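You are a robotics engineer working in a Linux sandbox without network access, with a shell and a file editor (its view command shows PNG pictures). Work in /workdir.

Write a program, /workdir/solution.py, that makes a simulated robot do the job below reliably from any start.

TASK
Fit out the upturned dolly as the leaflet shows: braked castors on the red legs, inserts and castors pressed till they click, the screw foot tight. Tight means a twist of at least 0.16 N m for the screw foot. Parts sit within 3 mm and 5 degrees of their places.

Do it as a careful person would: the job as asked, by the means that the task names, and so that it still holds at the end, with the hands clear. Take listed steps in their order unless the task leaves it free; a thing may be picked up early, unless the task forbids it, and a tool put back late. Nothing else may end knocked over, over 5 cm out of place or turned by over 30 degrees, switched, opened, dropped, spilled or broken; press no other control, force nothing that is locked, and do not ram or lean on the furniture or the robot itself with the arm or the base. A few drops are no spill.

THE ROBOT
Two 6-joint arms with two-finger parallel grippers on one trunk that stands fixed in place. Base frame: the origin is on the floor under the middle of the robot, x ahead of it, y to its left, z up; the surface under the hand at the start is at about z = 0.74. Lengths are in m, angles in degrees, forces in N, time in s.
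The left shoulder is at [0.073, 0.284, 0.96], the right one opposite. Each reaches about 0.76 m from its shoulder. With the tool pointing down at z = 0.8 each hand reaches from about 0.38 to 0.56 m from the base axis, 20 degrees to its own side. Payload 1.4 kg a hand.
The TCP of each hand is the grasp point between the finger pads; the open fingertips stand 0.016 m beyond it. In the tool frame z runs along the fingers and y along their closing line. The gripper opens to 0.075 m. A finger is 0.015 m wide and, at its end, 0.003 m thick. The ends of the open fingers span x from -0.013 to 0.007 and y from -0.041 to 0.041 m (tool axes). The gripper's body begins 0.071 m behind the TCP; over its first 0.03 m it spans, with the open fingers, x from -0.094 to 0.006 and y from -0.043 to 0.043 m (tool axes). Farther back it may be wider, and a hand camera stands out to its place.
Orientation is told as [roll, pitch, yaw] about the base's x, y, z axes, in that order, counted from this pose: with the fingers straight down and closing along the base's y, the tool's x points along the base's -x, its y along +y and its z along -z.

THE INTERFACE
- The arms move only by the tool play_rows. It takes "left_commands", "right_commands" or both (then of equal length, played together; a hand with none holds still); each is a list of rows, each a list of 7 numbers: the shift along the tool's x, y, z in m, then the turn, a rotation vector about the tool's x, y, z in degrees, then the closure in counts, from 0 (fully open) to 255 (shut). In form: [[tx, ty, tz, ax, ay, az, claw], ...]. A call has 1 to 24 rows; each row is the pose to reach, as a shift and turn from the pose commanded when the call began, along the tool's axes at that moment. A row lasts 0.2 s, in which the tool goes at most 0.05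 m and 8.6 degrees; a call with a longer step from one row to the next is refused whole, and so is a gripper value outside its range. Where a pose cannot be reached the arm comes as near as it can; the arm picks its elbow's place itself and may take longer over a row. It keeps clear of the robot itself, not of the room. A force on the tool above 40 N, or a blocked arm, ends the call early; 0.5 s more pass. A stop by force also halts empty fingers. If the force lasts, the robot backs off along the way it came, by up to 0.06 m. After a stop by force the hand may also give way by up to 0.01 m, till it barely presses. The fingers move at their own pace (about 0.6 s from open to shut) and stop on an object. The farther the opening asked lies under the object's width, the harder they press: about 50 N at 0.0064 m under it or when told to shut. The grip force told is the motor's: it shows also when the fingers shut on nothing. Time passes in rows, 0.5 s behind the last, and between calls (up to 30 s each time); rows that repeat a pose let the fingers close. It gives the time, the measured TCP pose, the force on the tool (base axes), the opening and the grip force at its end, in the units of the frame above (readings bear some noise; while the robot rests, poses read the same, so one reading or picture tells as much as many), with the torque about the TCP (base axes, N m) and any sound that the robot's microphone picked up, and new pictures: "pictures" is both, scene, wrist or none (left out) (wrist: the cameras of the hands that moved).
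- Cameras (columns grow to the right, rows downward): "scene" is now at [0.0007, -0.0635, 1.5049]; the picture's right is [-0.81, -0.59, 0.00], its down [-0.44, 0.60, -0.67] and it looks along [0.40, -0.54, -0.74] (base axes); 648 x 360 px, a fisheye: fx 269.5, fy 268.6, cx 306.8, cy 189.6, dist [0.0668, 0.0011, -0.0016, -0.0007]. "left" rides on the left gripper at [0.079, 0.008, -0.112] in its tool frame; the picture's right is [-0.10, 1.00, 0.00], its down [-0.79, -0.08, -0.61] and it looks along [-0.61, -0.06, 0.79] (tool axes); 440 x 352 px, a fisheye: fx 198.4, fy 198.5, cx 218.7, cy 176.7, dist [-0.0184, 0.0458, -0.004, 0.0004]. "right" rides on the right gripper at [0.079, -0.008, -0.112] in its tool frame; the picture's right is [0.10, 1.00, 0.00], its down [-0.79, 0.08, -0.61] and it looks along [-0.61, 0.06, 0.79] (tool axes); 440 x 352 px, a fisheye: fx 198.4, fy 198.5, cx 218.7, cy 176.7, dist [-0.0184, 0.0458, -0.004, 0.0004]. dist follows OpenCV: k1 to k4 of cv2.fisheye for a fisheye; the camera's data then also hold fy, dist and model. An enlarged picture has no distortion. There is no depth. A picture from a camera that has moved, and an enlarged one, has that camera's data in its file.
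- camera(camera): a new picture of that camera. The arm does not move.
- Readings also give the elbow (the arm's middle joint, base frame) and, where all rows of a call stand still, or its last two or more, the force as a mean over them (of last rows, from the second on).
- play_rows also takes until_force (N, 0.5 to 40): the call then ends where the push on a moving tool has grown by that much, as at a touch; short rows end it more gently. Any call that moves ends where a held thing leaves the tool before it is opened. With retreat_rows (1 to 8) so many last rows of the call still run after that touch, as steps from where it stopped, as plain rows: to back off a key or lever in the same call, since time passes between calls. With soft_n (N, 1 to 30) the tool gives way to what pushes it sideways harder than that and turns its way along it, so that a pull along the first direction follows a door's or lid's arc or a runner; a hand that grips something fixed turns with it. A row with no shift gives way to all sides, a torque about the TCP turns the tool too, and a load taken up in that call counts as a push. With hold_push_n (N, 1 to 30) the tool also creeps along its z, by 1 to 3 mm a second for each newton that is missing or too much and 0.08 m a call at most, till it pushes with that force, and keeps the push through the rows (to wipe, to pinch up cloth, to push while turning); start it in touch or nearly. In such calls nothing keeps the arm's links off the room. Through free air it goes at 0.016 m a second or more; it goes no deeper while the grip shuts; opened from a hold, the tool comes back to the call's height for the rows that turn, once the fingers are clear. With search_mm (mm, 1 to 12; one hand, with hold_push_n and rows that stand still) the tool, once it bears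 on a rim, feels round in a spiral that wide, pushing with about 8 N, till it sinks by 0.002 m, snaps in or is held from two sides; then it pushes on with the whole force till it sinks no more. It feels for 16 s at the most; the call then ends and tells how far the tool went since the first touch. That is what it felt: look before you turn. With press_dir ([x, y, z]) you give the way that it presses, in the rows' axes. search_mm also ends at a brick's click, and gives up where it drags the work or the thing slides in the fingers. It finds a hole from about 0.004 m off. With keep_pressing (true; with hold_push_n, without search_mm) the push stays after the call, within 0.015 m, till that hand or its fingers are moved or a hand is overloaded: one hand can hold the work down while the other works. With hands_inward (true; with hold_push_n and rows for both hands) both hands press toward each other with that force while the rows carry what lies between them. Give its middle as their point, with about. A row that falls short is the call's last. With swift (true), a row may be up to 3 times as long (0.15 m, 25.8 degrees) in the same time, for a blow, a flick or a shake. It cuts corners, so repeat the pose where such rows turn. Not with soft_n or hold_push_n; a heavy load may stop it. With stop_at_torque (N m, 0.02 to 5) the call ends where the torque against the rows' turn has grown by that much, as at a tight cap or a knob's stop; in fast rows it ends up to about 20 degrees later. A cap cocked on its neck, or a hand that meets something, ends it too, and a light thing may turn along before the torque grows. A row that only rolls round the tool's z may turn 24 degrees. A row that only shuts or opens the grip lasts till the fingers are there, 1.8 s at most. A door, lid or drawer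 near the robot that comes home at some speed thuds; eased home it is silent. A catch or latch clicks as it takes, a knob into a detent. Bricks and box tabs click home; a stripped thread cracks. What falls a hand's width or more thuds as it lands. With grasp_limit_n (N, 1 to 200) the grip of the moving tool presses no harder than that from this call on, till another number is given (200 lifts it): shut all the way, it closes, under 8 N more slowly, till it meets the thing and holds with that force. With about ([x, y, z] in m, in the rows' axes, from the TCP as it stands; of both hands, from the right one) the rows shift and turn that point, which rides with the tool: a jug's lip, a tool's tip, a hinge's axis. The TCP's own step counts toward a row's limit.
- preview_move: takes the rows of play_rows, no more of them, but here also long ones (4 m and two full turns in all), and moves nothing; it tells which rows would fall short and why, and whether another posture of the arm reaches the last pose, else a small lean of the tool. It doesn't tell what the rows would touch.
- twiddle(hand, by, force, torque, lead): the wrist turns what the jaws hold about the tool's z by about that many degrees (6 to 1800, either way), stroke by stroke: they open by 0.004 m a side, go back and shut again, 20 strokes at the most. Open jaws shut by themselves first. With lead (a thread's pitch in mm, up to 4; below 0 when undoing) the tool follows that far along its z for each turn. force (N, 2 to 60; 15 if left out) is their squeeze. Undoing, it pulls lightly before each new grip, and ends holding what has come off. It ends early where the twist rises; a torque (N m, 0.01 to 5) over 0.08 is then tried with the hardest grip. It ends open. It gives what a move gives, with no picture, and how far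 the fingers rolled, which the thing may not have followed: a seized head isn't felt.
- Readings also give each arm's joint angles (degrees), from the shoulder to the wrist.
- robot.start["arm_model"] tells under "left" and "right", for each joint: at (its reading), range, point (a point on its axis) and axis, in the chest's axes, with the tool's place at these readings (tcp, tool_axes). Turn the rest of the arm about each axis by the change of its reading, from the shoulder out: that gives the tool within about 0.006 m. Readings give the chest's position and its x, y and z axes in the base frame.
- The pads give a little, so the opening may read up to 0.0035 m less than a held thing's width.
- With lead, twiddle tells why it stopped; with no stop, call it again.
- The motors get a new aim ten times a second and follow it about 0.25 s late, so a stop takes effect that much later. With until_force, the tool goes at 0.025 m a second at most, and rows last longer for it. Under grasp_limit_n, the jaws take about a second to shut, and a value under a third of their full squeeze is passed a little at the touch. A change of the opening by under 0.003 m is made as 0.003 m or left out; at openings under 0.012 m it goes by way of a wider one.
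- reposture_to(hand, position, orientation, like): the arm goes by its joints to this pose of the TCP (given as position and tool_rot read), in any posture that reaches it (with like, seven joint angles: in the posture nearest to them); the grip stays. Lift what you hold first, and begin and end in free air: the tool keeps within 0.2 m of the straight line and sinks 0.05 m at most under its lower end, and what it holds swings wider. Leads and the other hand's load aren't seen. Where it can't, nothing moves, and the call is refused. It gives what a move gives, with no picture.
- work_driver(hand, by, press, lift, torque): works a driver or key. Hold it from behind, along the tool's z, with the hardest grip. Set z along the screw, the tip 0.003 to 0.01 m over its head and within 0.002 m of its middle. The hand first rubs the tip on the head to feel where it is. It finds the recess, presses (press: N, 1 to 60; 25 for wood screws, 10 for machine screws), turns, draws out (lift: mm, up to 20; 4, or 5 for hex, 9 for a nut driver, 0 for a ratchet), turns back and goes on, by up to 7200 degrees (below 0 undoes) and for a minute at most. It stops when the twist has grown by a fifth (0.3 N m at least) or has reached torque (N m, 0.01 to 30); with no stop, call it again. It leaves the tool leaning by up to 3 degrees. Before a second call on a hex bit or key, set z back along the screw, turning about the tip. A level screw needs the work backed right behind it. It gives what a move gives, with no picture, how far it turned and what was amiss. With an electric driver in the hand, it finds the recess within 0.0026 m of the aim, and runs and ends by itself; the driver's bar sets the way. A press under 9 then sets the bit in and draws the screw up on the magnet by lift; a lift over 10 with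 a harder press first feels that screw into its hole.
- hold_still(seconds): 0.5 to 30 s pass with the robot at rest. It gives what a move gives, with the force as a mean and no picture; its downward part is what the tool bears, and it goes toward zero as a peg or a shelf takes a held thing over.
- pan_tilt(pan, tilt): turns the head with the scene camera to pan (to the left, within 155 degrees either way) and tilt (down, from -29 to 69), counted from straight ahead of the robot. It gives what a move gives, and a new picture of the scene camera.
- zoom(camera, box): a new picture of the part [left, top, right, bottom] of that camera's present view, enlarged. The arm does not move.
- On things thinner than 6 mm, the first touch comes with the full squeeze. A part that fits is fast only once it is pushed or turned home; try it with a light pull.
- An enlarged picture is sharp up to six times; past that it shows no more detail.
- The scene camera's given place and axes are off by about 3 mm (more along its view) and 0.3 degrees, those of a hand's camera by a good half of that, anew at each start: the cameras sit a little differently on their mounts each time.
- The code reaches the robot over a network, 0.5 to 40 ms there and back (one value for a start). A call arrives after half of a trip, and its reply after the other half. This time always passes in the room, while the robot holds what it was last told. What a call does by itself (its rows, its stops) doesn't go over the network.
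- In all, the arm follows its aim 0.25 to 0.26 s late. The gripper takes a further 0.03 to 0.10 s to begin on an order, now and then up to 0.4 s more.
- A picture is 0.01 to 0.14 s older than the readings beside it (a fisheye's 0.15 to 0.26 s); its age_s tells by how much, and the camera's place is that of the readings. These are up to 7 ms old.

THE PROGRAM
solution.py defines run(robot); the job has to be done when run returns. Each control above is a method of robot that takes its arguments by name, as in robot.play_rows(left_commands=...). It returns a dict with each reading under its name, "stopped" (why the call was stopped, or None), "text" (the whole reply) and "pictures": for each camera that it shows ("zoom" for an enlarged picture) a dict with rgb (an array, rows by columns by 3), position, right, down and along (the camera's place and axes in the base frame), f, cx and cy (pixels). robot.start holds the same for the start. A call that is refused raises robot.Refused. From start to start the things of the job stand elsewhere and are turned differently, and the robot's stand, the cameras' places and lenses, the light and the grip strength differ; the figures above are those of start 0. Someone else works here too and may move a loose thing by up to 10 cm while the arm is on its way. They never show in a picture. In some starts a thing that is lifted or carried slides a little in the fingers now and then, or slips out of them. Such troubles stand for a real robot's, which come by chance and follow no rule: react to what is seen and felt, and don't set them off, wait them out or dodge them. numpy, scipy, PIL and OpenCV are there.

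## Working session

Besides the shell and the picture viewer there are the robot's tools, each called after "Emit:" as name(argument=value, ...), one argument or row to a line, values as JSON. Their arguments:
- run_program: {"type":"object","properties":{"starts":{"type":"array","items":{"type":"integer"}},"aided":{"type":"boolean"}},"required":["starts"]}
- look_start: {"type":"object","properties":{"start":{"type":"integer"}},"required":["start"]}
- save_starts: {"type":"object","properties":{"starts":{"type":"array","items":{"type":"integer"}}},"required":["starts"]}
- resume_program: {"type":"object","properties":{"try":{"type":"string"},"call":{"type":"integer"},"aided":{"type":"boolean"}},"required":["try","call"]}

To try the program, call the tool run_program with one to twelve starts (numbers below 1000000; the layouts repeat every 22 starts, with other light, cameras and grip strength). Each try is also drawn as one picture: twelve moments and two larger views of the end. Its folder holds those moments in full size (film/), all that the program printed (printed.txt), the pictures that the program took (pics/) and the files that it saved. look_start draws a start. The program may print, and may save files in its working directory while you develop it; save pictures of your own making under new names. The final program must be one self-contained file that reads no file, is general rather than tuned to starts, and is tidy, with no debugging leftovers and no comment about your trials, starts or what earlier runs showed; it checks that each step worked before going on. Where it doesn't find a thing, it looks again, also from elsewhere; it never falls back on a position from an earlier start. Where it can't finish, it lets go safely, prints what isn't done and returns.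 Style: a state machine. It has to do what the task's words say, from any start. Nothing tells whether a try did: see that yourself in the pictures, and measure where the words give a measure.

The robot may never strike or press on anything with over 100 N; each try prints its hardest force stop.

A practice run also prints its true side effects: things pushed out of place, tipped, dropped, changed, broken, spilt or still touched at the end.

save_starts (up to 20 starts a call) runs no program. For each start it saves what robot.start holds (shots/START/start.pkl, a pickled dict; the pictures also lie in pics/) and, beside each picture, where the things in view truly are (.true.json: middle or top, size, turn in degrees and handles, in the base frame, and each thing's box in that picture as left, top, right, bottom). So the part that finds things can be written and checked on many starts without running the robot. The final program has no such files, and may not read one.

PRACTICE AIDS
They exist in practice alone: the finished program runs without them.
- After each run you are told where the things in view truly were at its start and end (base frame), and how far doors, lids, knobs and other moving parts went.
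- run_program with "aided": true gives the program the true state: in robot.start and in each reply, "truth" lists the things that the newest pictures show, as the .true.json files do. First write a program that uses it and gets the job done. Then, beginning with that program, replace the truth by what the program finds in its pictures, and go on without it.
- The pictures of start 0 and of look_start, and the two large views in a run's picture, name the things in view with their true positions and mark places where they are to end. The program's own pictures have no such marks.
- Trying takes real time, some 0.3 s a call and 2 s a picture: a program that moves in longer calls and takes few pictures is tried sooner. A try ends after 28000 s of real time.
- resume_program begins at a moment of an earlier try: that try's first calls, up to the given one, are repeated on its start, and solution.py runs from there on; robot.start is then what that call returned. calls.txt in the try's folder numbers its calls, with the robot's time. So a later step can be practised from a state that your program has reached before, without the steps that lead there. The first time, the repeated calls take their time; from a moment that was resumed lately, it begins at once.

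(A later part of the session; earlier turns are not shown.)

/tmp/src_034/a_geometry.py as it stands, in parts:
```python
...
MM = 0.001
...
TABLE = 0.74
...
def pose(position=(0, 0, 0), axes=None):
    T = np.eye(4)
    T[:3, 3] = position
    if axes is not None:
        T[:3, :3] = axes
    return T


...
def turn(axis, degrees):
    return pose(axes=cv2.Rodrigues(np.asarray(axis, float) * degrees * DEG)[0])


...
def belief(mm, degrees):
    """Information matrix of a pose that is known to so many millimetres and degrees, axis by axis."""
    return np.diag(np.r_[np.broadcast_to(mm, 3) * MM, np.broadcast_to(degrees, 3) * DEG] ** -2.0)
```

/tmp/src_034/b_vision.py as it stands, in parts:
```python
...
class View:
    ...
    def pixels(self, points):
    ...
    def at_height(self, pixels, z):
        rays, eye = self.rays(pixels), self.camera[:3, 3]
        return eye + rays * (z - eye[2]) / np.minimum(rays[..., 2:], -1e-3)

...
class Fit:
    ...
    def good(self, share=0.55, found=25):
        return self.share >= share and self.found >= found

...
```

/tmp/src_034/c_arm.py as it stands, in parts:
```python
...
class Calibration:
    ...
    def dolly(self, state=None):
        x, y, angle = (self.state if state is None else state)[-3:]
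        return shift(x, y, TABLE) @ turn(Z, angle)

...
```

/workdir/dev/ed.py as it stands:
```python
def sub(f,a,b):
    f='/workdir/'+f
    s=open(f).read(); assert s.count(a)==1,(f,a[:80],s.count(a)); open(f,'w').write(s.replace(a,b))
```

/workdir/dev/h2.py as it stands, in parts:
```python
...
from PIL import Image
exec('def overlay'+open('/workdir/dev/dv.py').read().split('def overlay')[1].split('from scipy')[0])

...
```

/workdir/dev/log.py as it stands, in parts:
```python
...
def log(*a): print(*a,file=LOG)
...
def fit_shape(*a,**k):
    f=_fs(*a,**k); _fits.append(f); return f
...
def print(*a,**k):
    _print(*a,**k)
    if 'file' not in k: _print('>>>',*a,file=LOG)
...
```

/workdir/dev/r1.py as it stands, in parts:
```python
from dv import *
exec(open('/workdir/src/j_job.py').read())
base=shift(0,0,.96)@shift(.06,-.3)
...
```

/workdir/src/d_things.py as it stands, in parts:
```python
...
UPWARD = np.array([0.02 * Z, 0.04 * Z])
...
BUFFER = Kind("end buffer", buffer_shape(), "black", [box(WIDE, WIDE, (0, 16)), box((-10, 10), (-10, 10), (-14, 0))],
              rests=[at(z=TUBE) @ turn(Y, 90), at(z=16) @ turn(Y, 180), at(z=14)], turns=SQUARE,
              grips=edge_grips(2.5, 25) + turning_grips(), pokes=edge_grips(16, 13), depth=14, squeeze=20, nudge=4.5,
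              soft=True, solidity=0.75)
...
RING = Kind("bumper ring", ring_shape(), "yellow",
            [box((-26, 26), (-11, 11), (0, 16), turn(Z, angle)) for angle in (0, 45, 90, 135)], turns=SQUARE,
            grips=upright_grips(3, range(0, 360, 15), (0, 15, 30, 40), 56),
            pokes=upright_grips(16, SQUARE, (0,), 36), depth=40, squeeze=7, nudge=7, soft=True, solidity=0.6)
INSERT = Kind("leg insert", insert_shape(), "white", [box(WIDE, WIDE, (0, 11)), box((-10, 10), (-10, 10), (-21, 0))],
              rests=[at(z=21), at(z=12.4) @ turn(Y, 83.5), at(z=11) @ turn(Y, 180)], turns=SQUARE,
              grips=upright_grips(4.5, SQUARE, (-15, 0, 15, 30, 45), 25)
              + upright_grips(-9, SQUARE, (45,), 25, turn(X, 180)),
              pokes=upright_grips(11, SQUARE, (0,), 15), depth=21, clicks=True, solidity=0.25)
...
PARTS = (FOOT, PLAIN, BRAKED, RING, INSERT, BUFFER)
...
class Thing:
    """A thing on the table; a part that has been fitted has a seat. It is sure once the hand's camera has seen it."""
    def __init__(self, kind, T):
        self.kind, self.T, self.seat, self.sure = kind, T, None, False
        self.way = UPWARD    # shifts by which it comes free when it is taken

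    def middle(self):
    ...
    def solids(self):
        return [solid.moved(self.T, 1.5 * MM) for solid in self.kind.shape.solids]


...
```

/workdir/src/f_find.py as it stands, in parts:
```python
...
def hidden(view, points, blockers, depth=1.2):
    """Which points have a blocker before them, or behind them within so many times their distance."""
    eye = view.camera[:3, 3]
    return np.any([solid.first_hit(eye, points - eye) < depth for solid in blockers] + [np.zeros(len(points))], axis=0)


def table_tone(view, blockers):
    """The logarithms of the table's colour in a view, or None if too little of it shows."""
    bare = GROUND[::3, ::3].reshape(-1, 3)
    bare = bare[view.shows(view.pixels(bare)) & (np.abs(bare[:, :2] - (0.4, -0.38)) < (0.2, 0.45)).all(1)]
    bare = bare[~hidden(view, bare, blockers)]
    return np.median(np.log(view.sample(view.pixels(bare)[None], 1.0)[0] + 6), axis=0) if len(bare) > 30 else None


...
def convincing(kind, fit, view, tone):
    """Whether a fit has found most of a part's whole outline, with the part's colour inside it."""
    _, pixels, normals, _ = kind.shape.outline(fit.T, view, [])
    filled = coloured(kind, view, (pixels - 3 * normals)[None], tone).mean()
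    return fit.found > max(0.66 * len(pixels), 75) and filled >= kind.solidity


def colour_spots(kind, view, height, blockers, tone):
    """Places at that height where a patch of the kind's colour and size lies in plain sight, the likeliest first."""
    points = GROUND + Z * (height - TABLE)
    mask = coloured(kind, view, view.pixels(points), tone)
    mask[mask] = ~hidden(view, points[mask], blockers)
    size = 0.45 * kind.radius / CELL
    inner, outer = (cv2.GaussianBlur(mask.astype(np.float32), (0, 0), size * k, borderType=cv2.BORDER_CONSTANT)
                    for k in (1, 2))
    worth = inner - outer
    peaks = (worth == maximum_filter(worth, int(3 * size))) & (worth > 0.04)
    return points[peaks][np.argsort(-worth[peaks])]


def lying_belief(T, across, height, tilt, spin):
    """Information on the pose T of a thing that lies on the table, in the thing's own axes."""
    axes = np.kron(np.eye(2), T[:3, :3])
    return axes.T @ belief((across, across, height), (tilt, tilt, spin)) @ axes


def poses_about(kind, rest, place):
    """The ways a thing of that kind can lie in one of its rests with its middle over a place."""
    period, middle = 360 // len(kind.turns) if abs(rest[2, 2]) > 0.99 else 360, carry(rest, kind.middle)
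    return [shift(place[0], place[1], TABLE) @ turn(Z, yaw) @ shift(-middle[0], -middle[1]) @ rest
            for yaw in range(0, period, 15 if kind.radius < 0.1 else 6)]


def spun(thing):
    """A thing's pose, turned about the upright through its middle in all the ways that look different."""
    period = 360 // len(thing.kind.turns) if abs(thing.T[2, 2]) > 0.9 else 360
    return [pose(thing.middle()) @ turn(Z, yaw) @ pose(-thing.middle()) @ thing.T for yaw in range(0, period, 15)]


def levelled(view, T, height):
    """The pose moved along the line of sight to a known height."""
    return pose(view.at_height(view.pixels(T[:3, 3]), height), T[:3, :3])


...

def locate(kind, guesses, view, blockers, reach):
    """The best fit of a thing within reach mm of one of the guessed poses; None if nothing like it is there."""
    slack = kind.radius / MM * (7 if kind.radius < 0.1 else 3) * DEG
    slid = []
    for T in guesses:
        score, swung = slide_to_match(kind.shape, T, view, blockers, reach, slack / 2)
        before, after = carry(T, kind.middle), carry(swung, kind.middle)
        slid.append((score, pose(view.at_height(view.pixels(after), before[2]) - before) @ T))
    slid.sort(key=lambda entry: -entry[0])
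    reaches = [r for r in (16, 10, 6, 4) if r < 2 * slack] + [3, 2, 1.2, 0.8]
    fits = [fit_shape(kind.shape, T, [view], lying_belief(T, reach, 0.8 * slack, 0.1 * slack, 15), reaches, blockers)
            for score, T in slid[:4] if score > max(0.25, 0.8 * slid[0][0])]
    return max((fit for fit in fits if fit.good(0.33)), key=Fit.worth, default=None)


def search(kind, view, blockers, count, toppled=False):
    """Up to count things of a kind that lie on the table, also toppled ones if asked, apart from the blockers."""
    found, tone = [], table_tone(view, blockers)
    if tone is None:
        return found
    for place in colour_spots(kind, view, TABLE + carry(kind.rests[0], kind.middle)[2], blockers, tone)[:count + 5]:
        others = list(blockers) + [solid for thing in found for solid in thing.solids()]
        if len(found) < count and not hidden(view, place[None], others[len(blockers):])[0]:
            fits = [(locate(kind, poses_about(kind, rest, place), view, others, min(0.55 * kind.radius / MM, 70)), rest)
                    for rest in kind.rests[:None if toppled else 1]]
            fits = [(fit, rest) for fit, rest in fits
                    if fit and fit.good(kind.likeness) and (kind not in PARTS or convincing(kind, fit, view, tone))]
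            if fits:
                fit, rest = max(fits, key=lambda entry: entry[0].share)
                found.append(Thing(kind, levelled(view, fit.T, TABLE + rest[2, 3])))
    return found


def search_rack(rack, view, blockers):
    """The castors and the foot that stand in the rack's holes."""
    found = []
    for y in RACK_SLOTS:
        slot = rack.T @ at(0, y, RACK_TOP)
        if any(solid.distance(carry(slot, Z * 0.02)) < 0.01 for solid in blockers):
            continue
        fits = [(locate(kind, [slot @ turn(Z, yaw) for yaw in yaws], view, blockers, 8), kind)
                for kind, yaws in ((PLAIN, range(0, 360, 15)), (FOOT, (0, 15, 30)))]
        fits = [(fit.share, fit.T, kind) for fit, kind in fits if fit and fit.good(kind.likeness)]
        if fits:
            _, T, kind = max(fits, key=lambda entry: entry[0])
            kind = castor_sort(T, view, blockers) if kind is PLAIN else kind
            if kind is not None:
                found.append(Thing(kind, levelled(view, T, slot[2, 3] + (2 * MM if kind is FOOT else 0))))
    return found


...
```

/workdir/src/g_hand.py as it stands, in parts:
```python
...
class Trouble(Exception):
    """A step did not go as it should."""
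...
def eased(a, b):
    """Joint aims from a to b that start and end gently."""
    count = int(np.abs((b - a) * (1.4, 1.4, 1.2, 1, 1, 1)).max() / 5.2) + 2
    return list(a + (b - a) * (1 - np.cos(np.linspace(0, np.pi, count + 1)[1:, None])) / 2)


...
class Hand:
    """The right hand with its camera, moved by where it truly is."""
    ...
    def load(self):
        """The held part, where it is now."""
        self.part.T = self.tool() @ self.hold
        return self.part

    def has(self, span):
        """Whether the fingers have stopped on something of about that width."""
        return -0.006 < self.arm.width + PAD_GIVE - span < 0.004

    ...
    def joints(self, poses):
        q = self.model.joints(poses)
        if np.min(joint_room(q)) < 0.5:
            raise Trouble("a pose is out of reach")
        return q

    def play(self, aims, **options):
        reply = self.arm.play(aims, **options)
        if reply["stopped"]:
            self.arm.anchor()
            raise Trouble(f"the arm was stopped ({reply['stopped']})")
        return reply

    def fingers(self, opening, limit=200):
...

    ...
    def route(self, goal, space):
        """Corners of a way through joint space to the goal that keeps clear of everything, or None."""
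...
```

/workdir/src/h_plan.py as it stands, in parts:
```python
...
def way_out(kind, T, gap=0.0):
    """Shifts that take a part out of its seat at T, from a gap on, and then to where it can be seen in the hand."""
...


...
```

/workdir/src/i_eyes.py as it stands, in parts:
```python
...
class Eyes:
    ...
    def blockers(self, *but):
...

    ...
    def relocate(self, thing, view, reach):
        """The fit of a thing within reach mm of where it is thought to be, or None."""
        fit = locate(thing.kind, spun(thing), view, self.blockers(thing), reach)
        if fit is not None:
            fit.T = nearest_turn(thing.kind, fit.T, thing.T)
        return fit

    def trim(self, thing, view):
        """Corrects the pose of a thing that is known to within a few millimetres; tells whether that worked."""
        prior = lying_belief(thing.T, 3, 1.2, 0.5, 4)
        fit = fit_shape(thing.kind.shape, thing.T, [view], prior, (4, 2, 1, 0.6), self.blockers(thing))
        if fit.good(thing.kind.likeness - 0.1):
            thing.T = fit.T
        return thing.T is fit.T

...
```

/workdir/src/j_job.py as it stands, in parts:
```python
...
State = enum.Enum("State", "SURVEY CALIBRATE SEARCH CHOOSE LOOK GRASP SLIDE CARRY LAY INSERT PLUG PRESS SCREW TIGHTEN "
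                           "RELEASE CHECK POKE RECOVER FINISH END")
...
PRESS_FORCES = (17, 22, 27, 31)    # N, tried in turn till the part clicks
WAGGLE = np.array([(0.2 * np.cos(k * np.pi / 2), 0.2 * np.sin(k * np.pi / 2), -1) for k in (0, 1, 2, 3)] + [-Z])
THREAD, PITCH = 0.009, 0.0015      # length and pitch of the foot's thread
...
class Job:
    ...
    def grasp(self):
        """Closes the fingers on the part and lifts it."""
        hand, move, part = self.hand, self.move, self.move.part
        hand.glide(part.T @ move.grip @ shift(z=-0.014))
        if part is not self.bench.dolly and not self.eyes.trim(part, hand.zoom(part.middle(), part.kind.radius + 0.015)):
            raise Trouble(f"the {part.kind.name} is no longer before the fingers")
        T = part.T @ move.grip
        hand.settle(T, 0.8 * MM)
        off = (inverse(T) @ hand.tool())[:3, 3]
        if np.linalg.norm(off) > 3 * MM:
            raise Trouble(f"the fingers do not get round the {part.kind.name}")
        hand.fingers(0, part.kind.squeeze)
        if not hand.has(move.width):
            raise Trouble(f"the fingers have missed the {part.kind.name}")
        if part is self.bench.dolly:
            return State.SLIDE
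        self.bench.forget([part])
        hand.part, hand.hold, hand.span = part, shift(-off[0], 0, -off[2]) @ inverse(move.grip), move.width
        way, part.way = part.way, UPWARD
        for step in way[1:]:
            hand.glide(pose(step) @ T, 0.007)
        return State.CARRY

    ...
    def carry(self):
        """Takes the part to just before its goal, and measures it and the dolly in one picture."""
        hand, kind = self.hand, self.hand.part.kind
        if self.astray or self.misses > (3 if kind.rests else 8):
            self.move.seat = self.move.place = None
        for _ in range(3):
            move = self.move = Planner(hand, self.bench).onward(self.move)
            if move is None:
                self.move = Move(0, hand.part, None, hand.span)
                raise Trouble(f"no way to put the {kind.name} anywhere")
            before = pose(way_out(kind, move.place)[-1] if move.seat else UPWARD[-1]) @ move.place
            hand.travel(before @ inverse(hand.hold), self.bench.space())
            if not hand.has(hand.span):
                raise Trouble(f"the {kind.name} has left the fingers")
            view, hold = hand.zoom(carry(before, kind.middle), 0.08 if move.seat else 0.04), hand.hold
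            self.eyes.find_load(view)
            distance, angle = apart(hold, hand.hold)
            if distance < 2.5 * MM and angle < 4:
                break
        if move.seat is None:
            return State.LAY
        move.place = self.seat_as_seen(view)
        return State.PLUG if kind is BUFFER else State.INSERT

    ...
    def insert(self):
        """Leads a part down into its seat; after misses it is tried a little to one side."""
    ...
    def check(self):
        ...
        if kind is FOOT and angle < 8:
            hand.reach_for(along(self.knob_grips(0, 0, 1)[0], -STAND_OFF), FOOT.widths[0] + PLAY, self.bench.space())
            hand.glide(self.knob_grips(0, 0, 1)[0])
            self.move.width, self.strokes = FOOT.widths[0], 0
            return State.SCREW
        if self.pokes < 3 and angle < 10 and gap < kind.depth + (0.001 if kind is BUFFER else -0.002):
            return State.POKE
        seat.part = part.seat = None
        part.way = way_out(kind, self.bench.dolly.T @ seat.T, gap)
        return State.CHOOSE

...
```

```bash
cd /workdir; grep -c "left the tool" runs/*/printed.txt | grep -v ":0"; grep -B8 -A14 "left the tool" runs/035_start12/log.txt | cut -c1-200 | head -40; cd dev; cat > s4.py <<'E'
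import glob,re,sys
import numpy as np
for f in sorted(sum((glob.glob(f'/workdir/runs/{p}*/log.txt') for p in sys.argv[1:]),[])):
    out=[];n=0;first=False
    for l in open(f):
        m=re.match(r'LOOK.*call=\d+ ([a-z ]+)\[.*lean (\d+)',l)
        if m: kind,lean=m[1],int(m[2]); first=True
        m=re.match(r'   load #(\d+) (\S+).*?\[(.*)\] \[(.*)\] w ([\d.]+)',l)
        if m:
            d=np.array(m[3].split(),float); r=np.array(m[4].split(),float); n+=first
            if np.linalg.norm(d)>2.6 or np.linalg.norm(r)>3.5: out.append('%s%s L%d #%s %s %s'%('' if first else '+',kind.split()[-1],lean,m[1],d.round(0).astype(int),r.round(0).astype(int)))
            first=False
    print(f.split('/')[-2],n,' | '.join(out))
E
python s4.py 033 034
```

```text
runs/035_start12/printed.txt:1
>>> (0, 2, 7) out 0.7 up -0.8 rot [-0.05 -0.66 -0.32] w 53.8 out 0.7 up -0.8 rot [-0.06 -0.68 -0.34] w 53.8
LAY t=500 call=269 
CHOOSE t=518 call=274 
LOOK t=518 call=274 bumper ring[ 0.39 -0.01] -> [ 0.39 -0.01] cost 0 lean 0
   reloc #85 bumper ring [ 0.39 -0.01] 269/0.93 x4 [ 0.2 -0.2  2.6  0.7]
GRASP t=520 call=276 
   trim #86 281/0.99 x1 True [ 0.79 -1.03 -0.01]
   settle [ 0.18 -0.13 -0.36]
   ! 281 play_rows ['stopped in row 8 (right hand): the held thing left the tool; the commanded pose is now the measured one']
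>>> grasp: the arm was stopped (stopped in row 8 (right hand): the held thing left the tool; the commanded pose is now the measured one)
RECOVER t=531 call=282 
SEARCH t=534 call=285 
   parts #87 missing [0, 0, 0, 0, 0, 0]
SEARCH t=537 call=287 
CHOOSE t=537 call=287 
LOOK t=537 call=287 bumper ring[ 0.4  -0.01] -> [ 0.4  -0.01] cost 0 lean 0
   reloc #88 bumper ring [ 0.4  -0.01] 268/0.93 x4 [-0.2 -0.2  2.2  0.6]
GRASP t=544 call=290 
   trim #89 281/0.99 x1 True [-0.15 -0.21 -0.3 ]
   settle [ 0.    0.63 -0.08]
CARRY t=556 call=296 
   load #90 223/0.97 x2  [-0.7   0.11 -0.29] [-0.01 -0.91 -0.25] w 53.5
   load #91 225/0.97 x2  [-0.03 -0.06  0.11] [0.02 0.02 0.03] w 53.5
   load #92 225/0.97 x2  [-0.03  0.    0.04] [-0.04 -0.04  0.01] w 53.5
033_start1 16 buffer L40 #33 [-4 -1  1] [ -5 -10  -5] | +buffer L40 #34 [-1  0  0] [-1  5 -1]
033_start2 21 buffer L40 #42 [1 1 6] [-1 -3  0] | ring L30 #80 [0 0 3] [1 0 0]
033_start3 5 insert L0 #30 [-10   0  -1] [ -2 -60   0]
033_start4 19 
034_start10 21 buffer L40 #37 [2 1 2] [0 1 0]
034_start11 22 buffer L0 #19 [-2  1  4] [-1  7  0] | buffer L30 #33 [0 0 2] [  0 -12   1] | +buffer L30 #34 [-1  0  1] [0 5 1] | ring L0 #71 [0 0 3] [ 0  0 -1]
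034_start12 20 buffer L30 #33 [ 2  0 -4] [0 9 1] | ring L0 #64 [0 0 3] [0 0 0] | ring L30 #74 [2 0 4] [1 3 3]
034_start13 20 
034_start14 21 buffer L30 #40 [ 2  1 -3] [1 8 0] | ring L0 #69 [0 0 3] [0 0 1]
034_start15 22 buffer L10 #16 [-3  0 -2] [-1 -2 -1]
034_start16 20 ring L0 #72 [1 0 2] [ 0 -1 -4] | ring L30 #77 [2 0 3] [0 0 0]
034_start5 20 ring L0 #61 [1 0 3] [ 0 -1  0]
034_start6 14 buffer L30 #16 [-1  0  2] [ 0 -1  0] | buffer L30 #44 [ 2 -1 -3] [0 9 0] | +buffer L30 #45 [-3  1  3] [  3 -13   1] | buffer L0 #49 [-1  1  2] [4 6 4] | buffer L30 #53 [2 0 4] [ 0 -8  1] | ring L0 #80 [1 0 3] [0 0 1] | ring L40 #85 [5 0 7] [ 2 -1  3] | ring L40 #90 [3 0 5] [-1  1 -1]
034_start7 17 buffer L15 #32 [0 0 3] [-1  1 -1] | buffer L20 #36 [1 0 3] [ 0 -3  0] | +insert L45 #97 [ 2 -1  0] [3 7 1]
034_start8 21 buffer L15 #36 [2 1 1] [0 0 0]
034_start9 4 buffer L0 #15 [-2  0  2] [3 7 3] | buffer L2 #37 [-8  0  3] [ 0 51  5]
```

```bash
cd /workdir/dev; cat > /tmp/e4.py <<'E'
import sys; sys.path.insert(0,'/workdir/dev')
from ed import sub
f='src/f_find.py'
sub(f,'''def spun(thing):''','''def propped_poses(kind, view, place):
    """Poses of a part that leans on something or lies on top of it, with its middle in line with a place."""
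    poses = []
    for tilt, above in ((0, 0.027), (15, 0.02), (25, 0), (48, 0)):
        for yaw, spin in itertools.product(range(0, 360, 30) if tilt else (0,), range(0, 90 if kind is RING else 360, 30)):
            T = turn(Z, yaw) @ turn(Y, tilt) @ turn(Z, spin) @ kind.rests[0]
            middle = carry(T, kind.middle)
            height = TABLE + above + middle[2] - carry(T, kind.points)[:, 2].min()
            poses.append(pose(view.at_height(view.pixels(place), height) - middle) @ T)
    return poses


def spun(thing):''')
sub(f,'''def locate(kind, guesses, view, blockers, reach):
''','''def locate(kind, guesses, view, blockers, reach, propped=False):
''')
sub(f,'''    fits = [fit_shape(kind.shape, T, [view], lying_belief(T, reach, 0.8 * slack, 0.1 * slack, 15), reaches, blockers)
            for score, T in slid[:4] if score > max(0.25, 0.8 * slid[0][0])]
''','''    height, tilt = (12, 10) if propped else (0.8 * slack, 0.1 * slack)
    fits = [fit_shape(kind.shape, T, [view], lying_belief(T, reach, height, tilt, 15), reaches, blockers)
            for score, T in slid[:12 if propped else 4] if score > max(0.25, 0.8 * slid[0][0])]
''')
s=open('/workdir/'+f).read()
a=s.index('def search(kind'); b=s.index('def search_rack')
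s=s[:a]+'''def recognise(kind, view, place, blockers, tone, upset):
    """The thing of that kind at a spot of its colour, or None; one that is upset may lie in any way."""
    reach, finds = min(0.55 * kind.radius / MM, 70), []
    for rest in [*kind.rests, None] if upset else kind.rests[:1]:
        guesses = propped_poses(kind, view, place) if rest is None else poses_about(kind, rest, place)
        fit = locate(kind, guesses, view, blockers, reach, rest is None)
        if fit and fit.good(kind.likeness) and (kind not in PARTS or convincing(kind, fit, view, tone)):
            thing = Thing(kind, fit.T if rest is None else levelled(view, fit.T, TABLE + rest[2, 3]))
            thing.propped = rest is None
            finds.append((fit.share - 0.08 * thing.propped, thing))
    return max(finds, key=lambda find: find[0])[1] if finds else None


def search(kind, view, blockers, count, upset=False):
    """Up to count things of a kind that lie on the table and are not among the blockers."""
    found, tone = [], table_tone(view, blockers)
    if tone is None:
        return found
    height = TABLE + carry(kind.rests[0], kind.middle)[2]
    for place in colour_spots(kind, view, height, blockers, tone, 0.8 if upset else 1.2)[:count + 5]:
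        others = [solid for thing in found for solid in thing.solids()]
        if len(found) < count and not hidden(view, place[None], others)[0]:
            thing = recognise(kind, view, place, list(blockers) + others, tone, upset)
            found += [thing] if thing else []
    return found


'''+s[b:]
open('/workdir/'+f,'w').write(s)
sub(f,'def colour_spots(kind, view, height, blockers, tone):','def colour_spots(kind, view, height, blockers, tone, depth):')
sub(f,'mask[mask] = ~hidden(view, points[mask], blockers)','mask[mask] = ~hidden(view, points[mask], blockers, depth)')
sub('src/d_things.py','''        self.way = UPWARD    # shifts by which it comes free when it is taken
''','''        self.propped, self.way = False, UPWARD    # whether it lies otherwise than on the table, and how it comes free
''')
f='src/i_eyes.py'
sub(f,'self.blockers(thing), reach)','self.blockers(thing), reach, thing.propped)')
sub(f,'prior = lying_belief(thing.T, 3, 1.2, 0.5, 4)','prior = belief(3, 4) if thing.propped else lying_belief(thing.T, 3, 1.2, 0.5, 4)')
f='src/j_job.py'
sub(f,'''        way, part.way = part.way, UPWARD
''','''        way, part.way, part.propped = part.way, UPWARD, False
''')
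sub(f,'''        part.way = way_out(kind, self.bench.dolly.T @ seat.T, gap)
''','''        part.propped, part.way = True, way_out(kind, self.bench.dolly.T @ seat.T, gap)
''')
sub(f,'''            if not hand.has(hand.span):
                raise Trouble(f"the {kind.name} has left the fingers")
''','''            if kind is RING and move.seat:
                hand.fingers(0, RING_FITTING_GRIP)
            if not hand.has(hand.span):
                raise Trouble(f"the {kind.name} has left the fingers")
''')
sub(f,'''WAGGLE = ''','''RING_FITTING_GRIP = 7              # N, light enough to leave the ring's hole in shape
WAGGLE = ''')
sub('src/d_things.py','depth=40, squeeze=7,','depth=40, squeeze=16,')
E
python /tmp/e4.py
cat > x_drop.py <<'E'

# dev: drop each of some parts once, halfway on its way
_dropped={}
_travel=Hand.travel
def _dtravel(s,goal,space):
    j=s.job
    if s.part is not None and s.part.kind in DROP and j.move.seat is not None and j.move.seat not in _dropped and s.state is State.CARRY:
        _dropped[j.move.seat]=1
        corners=s.route(s.joints(goal),space); aims=[q for a,b in zip(corners,corners[1:]) for q in eased(a,b)]
        k=int(len(aims)*np.random.default_rng(len(_dropped)+int(s.arm.reply['time'])).uniform(.25,.9))+1
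        s.play(aims[:k]); s.fingers(s.arm.width+.02); s.fingers(s.arm.width-.035 if s.arm.width>.04 else 0.013)
        print('DROP',s.part.kind.name,s.load().middle())
        s.arm.width=0.005
        raise Trouble('dropped')
    return _travel(s,goal,space)
Hand.travel=_dtravel
DROP=(RING,INSERT,BUFFER)
E
./build.sh log.py
```

```text
2340 solution.py
```

Emit:
run_program(
  starts=[6,7,9,17,18,19],
)

```text
start 6: the program ran to its end; ended at 1529 s after 758 calls; force stops 0; side effects: none; picture: runs/036_start6/film.png
truly, at the start (base frame, m): end buffer middle [0.256, -0.77, 0.752], turned -109.0 degrees; bumper ring middle [0.226, 0.01, 0.748], turned -99.0 degrees; end buffer middle [0.308, -0.774, 0.752], turned 74.0 degrees; bumper ring middle [0.323, 0.032, 0.748], turned -65.0 degrees; end buffer middle [0.369, -0.721, 0.752], turned -105.0 degrees; bumper ring middle [0.418, 0.027, 0.748], turned -63.0 degrees; end buffer middle [0.423, -0.727, 0.752], turned 50.0 degrees; bumper ring middle [0.61, -0.057, 0.748], turned -107.0 degrees; leg insert middle [0.221, -0.522, 0.756], turned -125.0 degrees; plain castor middle [0.23, -0.168, 0.792], turned -80.0 degrees; leg insert middle [0.324, -0.583, 0.756], turned -99.0 degrees; plain castor middle [0.413, -0.136, 0.792], turned -80.0 degrees; leg insert middle [0.441, -0.607, 0.756], turned -115.0 degrees; braked castor middle [0.292, -0.16, 0.792], turned -80.0 degrees; leg insert middle [0.499, -0.616, 0.756], turned -81.0 degrees; braked castor middle [0.475, -0.129, 0.792], turned -80.0 degrees
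truly, at the end (base frame, m): end buffer middle [0.457, -0.593, 0.752], turned 89.0 degrees; bumper ring middle [0.457, -0.554, 0.773], turned -88.0 degrees; end buffer middle [0.277, -0.591, 0.752], turned 89.0 degrees; bumper ring middle [0.459, -0.31, 0.773], turned 179.0 degrees; end buffer middle [0.281, -0.269, 0.752], turned -91.0 degrees; bumper ring middle [0.28, -0.308, 0.773], turned 178.0 degrees; end buffer middle [0.461, -0.271, 0.752], turned -91.0 degrees; bumper ring middle [0.277, -0.552, 0.773], turned 89.0 degrees; leg insert middle [0.46, -0.31, 0.799], turned 89.0 degrees; plain castor middle [0.46, -0.32, 0.838], turned -91.0 degrees; leg insert middle [0.277, -0.552, 0.799], turned 179.0 degrees; plain castor middle [0.28, -0.318, 0.838], turned -91.0 degrees; leg insert middle [0.28, -0.308, 0.799], turned 89.0 degrees; braked castor middle [0.277, -0.565, 0.838], turned -90.0 degrees; leg insert middle [0.457, -0.554, 0.799], turned 179.0 degrees; braked castor middle [0.457, -0.567, 0.838], turned -90.0 degrees
The dolly is fitted out.

start 7: the program ran to its end; ended at 1342 s after 678 calls; force stops 0; side effects: none; picture: runs/036_start7/film.png
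truly, at the start (base frame, m): end buffer middle [0.218, -0.724, 0.752], turned -90.0 degrees; bumper ring middle [0.233, -0.031, 0.748], turned -104.0 degrees; end buffer middle [0.301, -0.732, 0.752], turned 82.0 degrees; bumper ring middle [0.314, 0.003, 0.748], turned -99.0 degrees; end buffer middle [0.48, -0.686, 0.752], turned -124.0 degrees; bumper ring middle [0.402, 0.018, 0.748], turned -85.0 degrees; end buffer middle [0.419, -0.704, 0.752], turned 51.0 degrees; bumper ring middle [0.531, 0.026, 0.748], turned -63.0 degrees; leg insert middle [0.368, -0.597, 0.756], turned -103.0 degrees; plain castor middle [0.34, -0.125, 0.792], turned -88.0 degrees; leg insert middle [0.266, -0.683, 0.756], turned -86.0 degrees; plain castor middle [0.526, -0.118, 0.792], turned -88.0 degrees; leg insert middle [0.274, -0.602, 0.756], turned -72.0 degrees; braked castor middle [0.402, -0.125, 0.792], turned -88.0 degrees; leg insert middle [0.531, -0.667, 0.756], turned -80.0 degrees; braked castor middle [0.588, -0.119, 0.792], turned -88.0 degrees
truly, at the end (base frame, m): end buffer middle [0.28, -0.552, 0.752], turned 90.0 degrees; bumper ring middle [0.279, -0.513, 0.773], turned 90.0 degrees; end buffer middle [0.46, -0.551, 0.752], turned 90.0 degrees; bumper ring middle [0.279, -0.269, 0.773], turned 90.0 degrees; end buffer middle [0.46, -0.229, 0.752], turned -90.0 degrees; bumper ring middle [0.46, -0.269, 0.773], turned 178.0 degrees; end buffer middle [0.28, -0.229, 0.752], turned -90.0 degrees; bumper ring middle [0.459, -0.513, 0.773], turned 180.0 degrees; leg insert middle [0.28, -0.512, 0.799], turned 180.0 degrees; plain castor middle [0.28, -0.279, 0.838], turned -90.0 degrees; plain castor middle [0.46, -0.279, 0.838], turned -90.0 degrees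; braked castor middle [0.28, -0.526, 0.838], turned -89.0 degrees; leg insert middle [0.46, -0.512, 0.799], turned -180.0 degrees; braked castor middle [0.46, -0.526, 0.838], turned -90.0 degrees; screw foot middle [0.37, -0.39, 0.82], turned 0.0 degrees; dolly frame middle [0.37, -0.39, 0.772], turned -90.0 degrees
The dolly is fitted out.

start 9: the program ran to its end; ended at 1517 s after 778 calls; force stops 0; side effects: none; picture: runs/036_start9/film.png
truly, at the start (base frame, m): end buffer middle [0.228, -0.737, 0.752], turned -95.0 degrees; bumper ring middle [0.223, 0.016, 0.748], turned -100.0 degrees; end buffer middle [0.395, -0.79, 0.752], turned 63.0 degrees; bumper ring middle [0.343, -0.003, 0.748], turned -83.0 degrees; end buffer middle [0.269, -0.607, 0.752], turned -93.0 degrees; bumper ring middle [0.42, -0.021, 0.748], turned -88.0 degrees; end buffer middle [0.307, -0.748, 0.752], turned 71.0 degrees; bumper ring middle [0.629, -0.051, 0.748], turned -72.0 degrees; leg insert middle [0.202, -0.632, 0.756], turned -103.0 degrees; plain castor middle [0.224, -0.16, 0.792], turned -86.0 degrees; leg insert middle [0.251, -0.67, 0.756], turned -93.0 degrees; plain castor middle [0.41, -0.146, 0.792], turned -86.0 degrees; leg insert middle [0.454, -0.602, 0.756], turned -73.0 degrees; braked castor middle [0.287, -0.159, 0.792], turned -86.0 degrees; leg insert middle [0.376, -0.685, 0.756], turned -60.0 degrees; braked castor middle [0.472, -0.144, 0.792], turned -86.0 degrees
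truly, at the end (base frame, m): end buffer middle [0.462, -0.27, 0.752], turned -91.0 degrees; bumper ring middle [0.277, -0.55, 0.773], turned 179.0 degrees; end buffer middle [0.282, -0.267, 0.752], turned -91.0 degrees; bumper ring middle [0.461, -0.31, 0.773], turned 179.0 degrees; end buffer middle [0.277, -0.589, 0.752], turned 89.0 degrees; bumper ring middle [0.281, -0.306, 0.773], turned -90.0 degrees; end buffer middle [0.457, -0.592, 0.752], turned 89.0 degrees; bumper ring middle [0.457, -0.553, 0.773], turned 179.0 degrees; plain castor middle [0.461, -0.32, 0.838], turned -91.0 degrees; plain castor middle [0.281, -0.317, 0.838], turned -91.0 degrees; leg insert middle [0.281, -0.306, 0.799], turned 179.0 degrees; braked castor middle [0.277, -0.564, 0.838], turned -90.0 degrees; leg insert middle [0.457, -0.553, 0.799], turned -1.0 degrees; braked castor middle [0.457, -0.567, 0.838], turned -90.0 degrees; screw foot middle [0.369, -0.43, 0.82], turned -46.0 degrees; dolly frame middle [0.369, -0.43, 0.772], turned -91.0 degrees
grasp: the fingers do not get round the end buffer
grasp: the fingers do not get round the bumper ring
grasp: the fingers do not get round the bumper ring
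The dolly is fitted out.

start 17: the program ran to its end; ended at 1357 s after 687 calls; force stops 0; side effects: none; picture: runs/036_start17/film.png
truly, at the start (base frame, m): end buffer middle [0.243, -0.761, 0.752], turned -63.0 degrees; bumper ring middle [0.243, -0.011, 0.748], turned -94.0 degrees; end buffer middle [0.301, -0.766, 0.752], turned 74.0 degrees; bumper ring middle [0.32, 0.032, 0.748], turned -99.0 degrees; end buffer middle [0.348, -0.732, 0.752], turned -101.0 degrees; bumper ring middle [0.42, -0.006, 0.748], turned -100.0 degrees; end buffer middle [0.463, -0.747, 0.752], turned 67.0 degrees; bumper ring middle [0.514, 0.015, 0.748], turned -116.0 degrees; leg insert middle [0.222, -0.578, 0.756], turned -106.0 degrees; plain castor middle [0.229, -0.119, 0.792], turned -93.0 degrees; leg insert middle [0.296, -0.704, 0.756], turned -94.0 degrees; plain castor middle [0.415, -0.128, 0.792], turned -93.0 degrees; leg insert middle [0.293, -0.587, 0.756], turned -107.0 degrees; braked castor middle [0.291, -0.126, 0.792], turned -93.0 degrees; leg insert middle [0.528, -0.524, 0.756], turned -44.0 degrees; braked castor middle [0.477, -0.134, 0.792], turned -93.0 degrees
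truly, at the end (base frame, m): end buffer middle [0.279, -0.572, 0.752], turned 90.0 degrees; bumper ring middle [0.281, -0.289, 0.773], turned -179.0 degrees; end buffer middle [0.459, -0.573, 0.752], turned 90.0 degrees; bumper ring middle [0.279, -0.533, 0.773], turned 89.0 degrees; end buffer middle [0.281, -0.249, 0.752], turned -89.0 degrees; bumper ring middle [0.461, -0.29, 0.773], turned 89.0 degrees; end buffer middle [0.461, -0.25, 0.752], turned -89.0 degrees; bumper ring middle [0.46, -0.534, 0.773], turned 89.0 degrees; plain castor middle [0.461, -0.3, 0.838], turned -90.0 degrees; leg insert middle [0.279, -0.532, 0.799], turned 180.0 degrees; plain castor middle [0.281, -0.299, 0.838], turned -90.0 degrees; braked castor middle [0.459, -0.548, 0.838], turned -90.0 degrees; leg insert middle [0.459, -0.534, 0.799], turned -1.0 degrees; braked castor middle [0.279, -0.546, 0.838], turned -89.0 degrees; screw foot middle [0.37, -0.411, 0.82], turned 0.0 degrees; dolly frame middle [0.37, -0.411, 0.772], turned -90.0 degrees
The dolly is fitted out.

start 18: the program ran to its end; ended at 1343 s after 692 calls; force stops 1, the hardest at 40 N; side effects: none; picture: runs/036_start18/film.png
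truly, at the start (base frame, m): end buffer middle [0.254, -0.741, 0.752], turned -104.0 degrees; bumper ring middle [0.245, 0.0, 0.748], turned -101.0 degrees; end buffer middle [0.304, -0.716, 0.752], turned 74.0 degrees; bumper ring middle [0.342, 0.021, 0.748], turned -89.0 degrees; end buffer middle [0.359, -0.607, 0.752], turned -105.0 degrees; bumper ring middle [0.422, 0.007, 0.748], turned -95.0 degrees; end buffer middle [0.468, -0.738, 0.752], turned 61.0 degrees; bumper ring middle [0.579, -0.132, 0.748], turned -88.0 degrees; leg insert middle [0.212, -0.662, 0.756], turned -87.0 degrees; plain castor middle [0.245, -0.135, 0.792], turned -86.0 degrees; leg insert middle [0.205, -0.528, 0.756], turned -90.0 degrees; plain castor middle [0.43, -0.122, 0.792], turned -86.0 degrees; leg insert middle [0.477, -0.685, 0.756], turned -117.0 degrees; braked castor middle [0.307, -0.134, 0.792], turned -86.0 degrees; leg insert middle [0.411, -0.603, 0.756], turned -66.0 degrees; braked castor middle [0.492, -0.12, 0.792], turned -86.0 degrees
truly, at the end (base frame, m): end buffer middle [0.46, -0.58, 0.752], turned 90.0 degrees; bumper ring middle [0.46, -0.298, 0.773], turned 90.0 degrees; bumper ring middle [0.279, -0.54, 0.773], turned 89.0 degrees; end buffer middle [0.461, -0.257, 0.752], turned -89.0 degrees; bumper ring middle [0.281, -0.296, 0.773], turned -180.0 degrees; end buffer middle [0.28, -0.257, 0.752], turned -89.0 degrees; bumper ring middle [0.459, -0.541, 0.773], turned -91.0 degrees; plain castor middle [0.46, -0.308, 0.838], turned -90.0 degrees; plain castor middle [0.28, -0.307, 0.838], turned -90.0 degrees; leg insert middle [0.46, -0.541, 0.799], turned 180.0 degrees; braked castor middle [0.28, -0.554, 0.838], turned -89.0 degrees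; leg insert middle [0.46, -0.297, 0.799], turned -180.0 degrees; braked castor middle [0.46, -0.555, 0.838], turned -89.0 degrees; screw foot middle [0.37, -0.419, 0.82], turned 0.0 degrees; dolly frame middle [0.37, -0.419, 0.772], turned -90.0 degrees; leaflet middle [0.7, -0.428, 0.873], turned -87.0 degrees
poke: no room to push the braked castor home
recover: a pose is out of reach
recover: a pose is out of reach
recover: a pose is out of reach
recover: a pose is out of reach
recover: a pose is out of reach
recover: a pose is out of reach
recover: a pose is out of reach
recover: a pose is out of reach
recover: a pose is out of reach
recover: a pose is out of reach
recover: a pose is out of reach
recover: a pose is out of reach
finish: a pose is out of reach
Not done: braked castor at the red corner 2

start 19: the program ran to its end; ended at 1372 s after 680 calls; force stops 0; side effects: none; picture: runs/036_start19/film.png
truly, at the start (base frame, m): end buffer middle [0.222, -0.703, 0.752], turned -80.0 degrees; bumper ring middle [0.235, 0.022, 0.748], turned -125.0 degrees; end buffer middle [0.303, -0.786, 0.752], turned 71.0 degrees; bumper ring middle [0.334, 0.005, 0.748], turned -84.0 degrees; end buffer middle [0.372, -0.737, 0.752], turned -114.0 degrees; bumper ring middle [0.417, -0.004, 0.748], turned -81.0 degrees; end buffer middle [0.435, -0.718, 0.752], turned 70.0 degrees; bumper ring middle [0.624, -0.037, 0.748], turned -81.0 degrees; leg insert middle [0.262, -0.598, 0.756], turned -95.0 degrees; plain castor middle [0.281, -0.123, 0.792], turned -91.0 degrees; leg insert middle [0.333, -0.588, 0.756], turned -118.0 degrees; plain castor middle [0.467, -0.126, 0.792], turned -91.0 degrees; leg insert middle [0.444, -0.595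, 0.756], turned -62.0 degrees; braked castor middle [0.343, -0.127, 0.792], turned -91.0 degrees; leg insert middle [0.52, -0.558, 0.756], turned -81.0 degrees; braked castor middle [0.529, -0.13, 0.792], turned -91.0 degrees
truly, at the end (base frame, m): end buffer middle [0.458, -0.563, 0.752], turned 90.0 degrees; bumper ring middle [0.279, -0.523, 0.773], turned 90.0 degrees; end buffer middle [0.279, -0.562, 0.752], turned 90.0 degrees; bumper ring middle [0.459, -0.28, 0.773], turned 180.0 degrees; end buffer middle [0.46, -0.241, 0.752], turned -90.0 degrees; bumper ring middle [0.279, -0.28, 0.773], turned 90.0 degrees; end buffer middle [0.279, -0.24, 0.752], turned -90.0 degrees; bumper ring middle [0.458, -0.524, 0.773], turned 90.0 degrees; plain castor middle [0.459, -0.291, 0.838], turned -90.0 degrees; plain castor middle [0.28, -0.29, 0.838], turned -90.0 degrees; braked castor middle [0.279, -0.537, 0.838], turned -89.0 degrees; leg insert middle [0.458, -0.524, 0.799], turned 180.0 degrees; braked castor middle [0.458, -0.538, 0.838], turned -90.0 degrees; screw foot middle [0.369, -0.402, 0.82], turned -45.0 degrees; dolly frame middle [0.369, -0.402, 0.772], turned -90.0 degrees
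The dolly is fitted out.
```

```bash
cd /workdir; tail -75 runs/036_start18/log.txt | cut -c1-210 | head -56; cd dev; python s4.py 036; grep -h -B4 "do not get round" ../runs/036_start9/log.txt | cut -c1-160
```

```text
      F 0.0 gap 18.8 side 1.5 up -1.6 [-8.6  5.2 -2.8]
      F 0.0 gap 12.7 side -0.1 up 1.2 [-3.6  1.9 -1.8]
      F 0.0 gap 3.9 side -0.1 up 1.5 [-0.9 -0.3 -1.7]
      F 0.0 gap 0.3 side -1.4 up 0.8 [-9.6  6.4 -3.2]
PRESS t=1293 call=651 
   ! 652 play_rows ['heard: snap']
      F 17.0 gap -6.9 side 0.6 up -1.2 [ 6.8 -2.8 13.6]
RELEASE t=1294 call=652 twist -0.17
CHECK t=1299 call=655 
   dolly #115 82/0.79 x2 [11.84 29.08  0.69] local [-0.78 -1.79  1.39]
   seated #115 braked castor 225/0.74 x8 [ 2.84 -9.08 15.62  1.72 -2.92 -1.28] fast
POKE t=1299 call=656 
>>> poke: no room to push the braked castor home
RECOVER t=1299 call=656 
   ! 658 reposture_to ['stops so far: 1, the hardest at 40 N', 'stopped (right hand): the force on the tool passed its limit at 40 N (the readings are from after the stop); the commanded pose is now the measure
   ! 659 play_rows ['stops so far: 1, the hardest at 40 N']
>>> recover: a pose is out of reach
RECOVER t=1304 call=659 
   ! 660 hold_still ['stops so far: 1, the hardest at 40 N']
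   ! 661 reposture_to ['stops so far: 1, the hardest at 40 N']
   ! 662 play_rows ['stops so far: 1, the hardest at 40 N']
>>> recover: a pose is out of reach
RECOVER t=1308 call=662 
   ! 663 hold_still ['stops so far: 1, the hardest at 40 N']
   ! 664 reposture_to ['stops so far: 1, the hardest at 40 N']
   ! 665 play_rows ['stops so far: 1, the hardest at 40 N']
>>> recover: a pose is out of reach
RECOVER t=1311 call=665 
   ! 666 hold_still ['stops so far: 1, the hardest at 40 N']
   ! 667 reposture_to ['stops so far: 1, the hardest at 40 N']
   ! 668 play_rows ['stops so far: 1, the hardest at 40 N']
>>> recover: a pose is out of reach
RECOVER t=1315 call=668 
   ! 669 hold_still ['stops so far: 1, the hardest at 40 N']
   ! 670 reposture_to ['stops so far: 1, the hardest at 40 N']
   ! 671 play_rows ['stops so far: 1, the hardest at 40 N']
>>> recover: a pose is out of reach
RECOVER t=1318 call=671 
   ! 672 hold_still ['stops so far: 1, the hardest at 40 N']
   ! 673 reposture_to ['stops so far: 1, the hardest at 40 N']
   ! 674 play_rows ['stops so far: 1, the hardest at 40 N']
>>> recover: a pose is out of reach
RECOVER t=1322 call=674 
   ! 675 hold_still ['stops so far: 1, the hardest at 40 N']
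   ! 676 reposture_to ['stops so far: 1, the hardest at 40 N']
   ! 677 play_rows ['stops so far: 1, the hardest at 40 N']
>>> recover: a pose is out of reach
RECOVER t=1325 call=677 
   ! 678 hold_still ['stops so far: 1, the hardest at 40 N']
   ! 679 reposture_to ['stops so far: 1, the hardest at 40 N']
   ! 680 play_rows ['stops so far: 1, the hardest at 40 N']
>>> recover: a pose is out of reach
RECOVER t=1329 call=680 
   ! 681 hold_still ['stops so far: 1, the hardest at 40 N']
   ! 682 reposture_to ['stops so far: 1, the hardest at 40 N']
   ! 683 play_rows ['stops so far: 1, the hardest at 40 N']
036_start17 22 buffer L15 #35 [ 1 -1 -3] [0 0 0]
036_start18 21 buffer L30 #38 [-3  0  2] [0 0 0] | insert L30 #92 [-2  0  2] [1 1 1] | castor L1 #113 [2 0 2] [0 0 1]
036_start19 22 ring L40 #79 [ 3  0 -1] [1 0 1]
036_start6 25 buffer L10 #28 [0 1 3] [-1  0  0] | buffer L30 #37 [0 0 6] [ 1 -3  1] | buffer L30 #46 [ 2  1 -2] [-1  9  0] | +buffer L30 #47 [-4  0  4] [  2 -17   1]
036_start7 23 buffer L30 #33 [-1  0  3] [ 2 -3  1] | insert L45 #98 [ 4  0 -6] [-1 -1  0]
036_start9 22 buffer L0 #32 [ 1 -1  2] [0 0 0] | buffer L20 #36 [-1  0  1] [ 0 -4  0] | buffer L30 #45 [-3  0 -1] [0 0 0] | ring L0 #70 [1 0 3] [0 0 0]
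   reloc #41 end buffer [ 0.4 -0.8] 121/0.95 x4 [1.4 7.7 0.5 2.1]
GRASP t=404 call=195 
   trim #42 127/0.99 x1 True [-0.18 -0.03 -0.34]
   settle [-3.17 -0.02 -1.74]
>>> grasp: the fingers do not get round the end buffer
--
   trim #78 267/0.99 x1 True [-0.16  0.25  0.54]
   ! 434 play_rows ["right hand out of reach, approached as far as the arm can: row 1 (row 1: the arm would meet the robot's body; short by 0.007 m and 0.0 degr
   ! 435 play_rows ["right hand out of reach, approached as far as the arm can: row 1 (row 1: the arm would meet the robot's body; short by 0.015 m and 2.0 degr
   settle [ -1.14   2.25 -45.28]
>>> grasp: the fingers do not get round the bumper ring
--
   reloc #79 bumper ring [0.23 0.01] 263/0.97 x4 [ 1.6 -0.9  0.3  0.3]
GRASP t=925 call=447 
   trim #80 268/1.00 x1 True [ 0.22 -0.02 -0.82]
   settle [ 4.6  -1.46  1.64]
>>> grasp: the fingers do not get round the bumper ring
```

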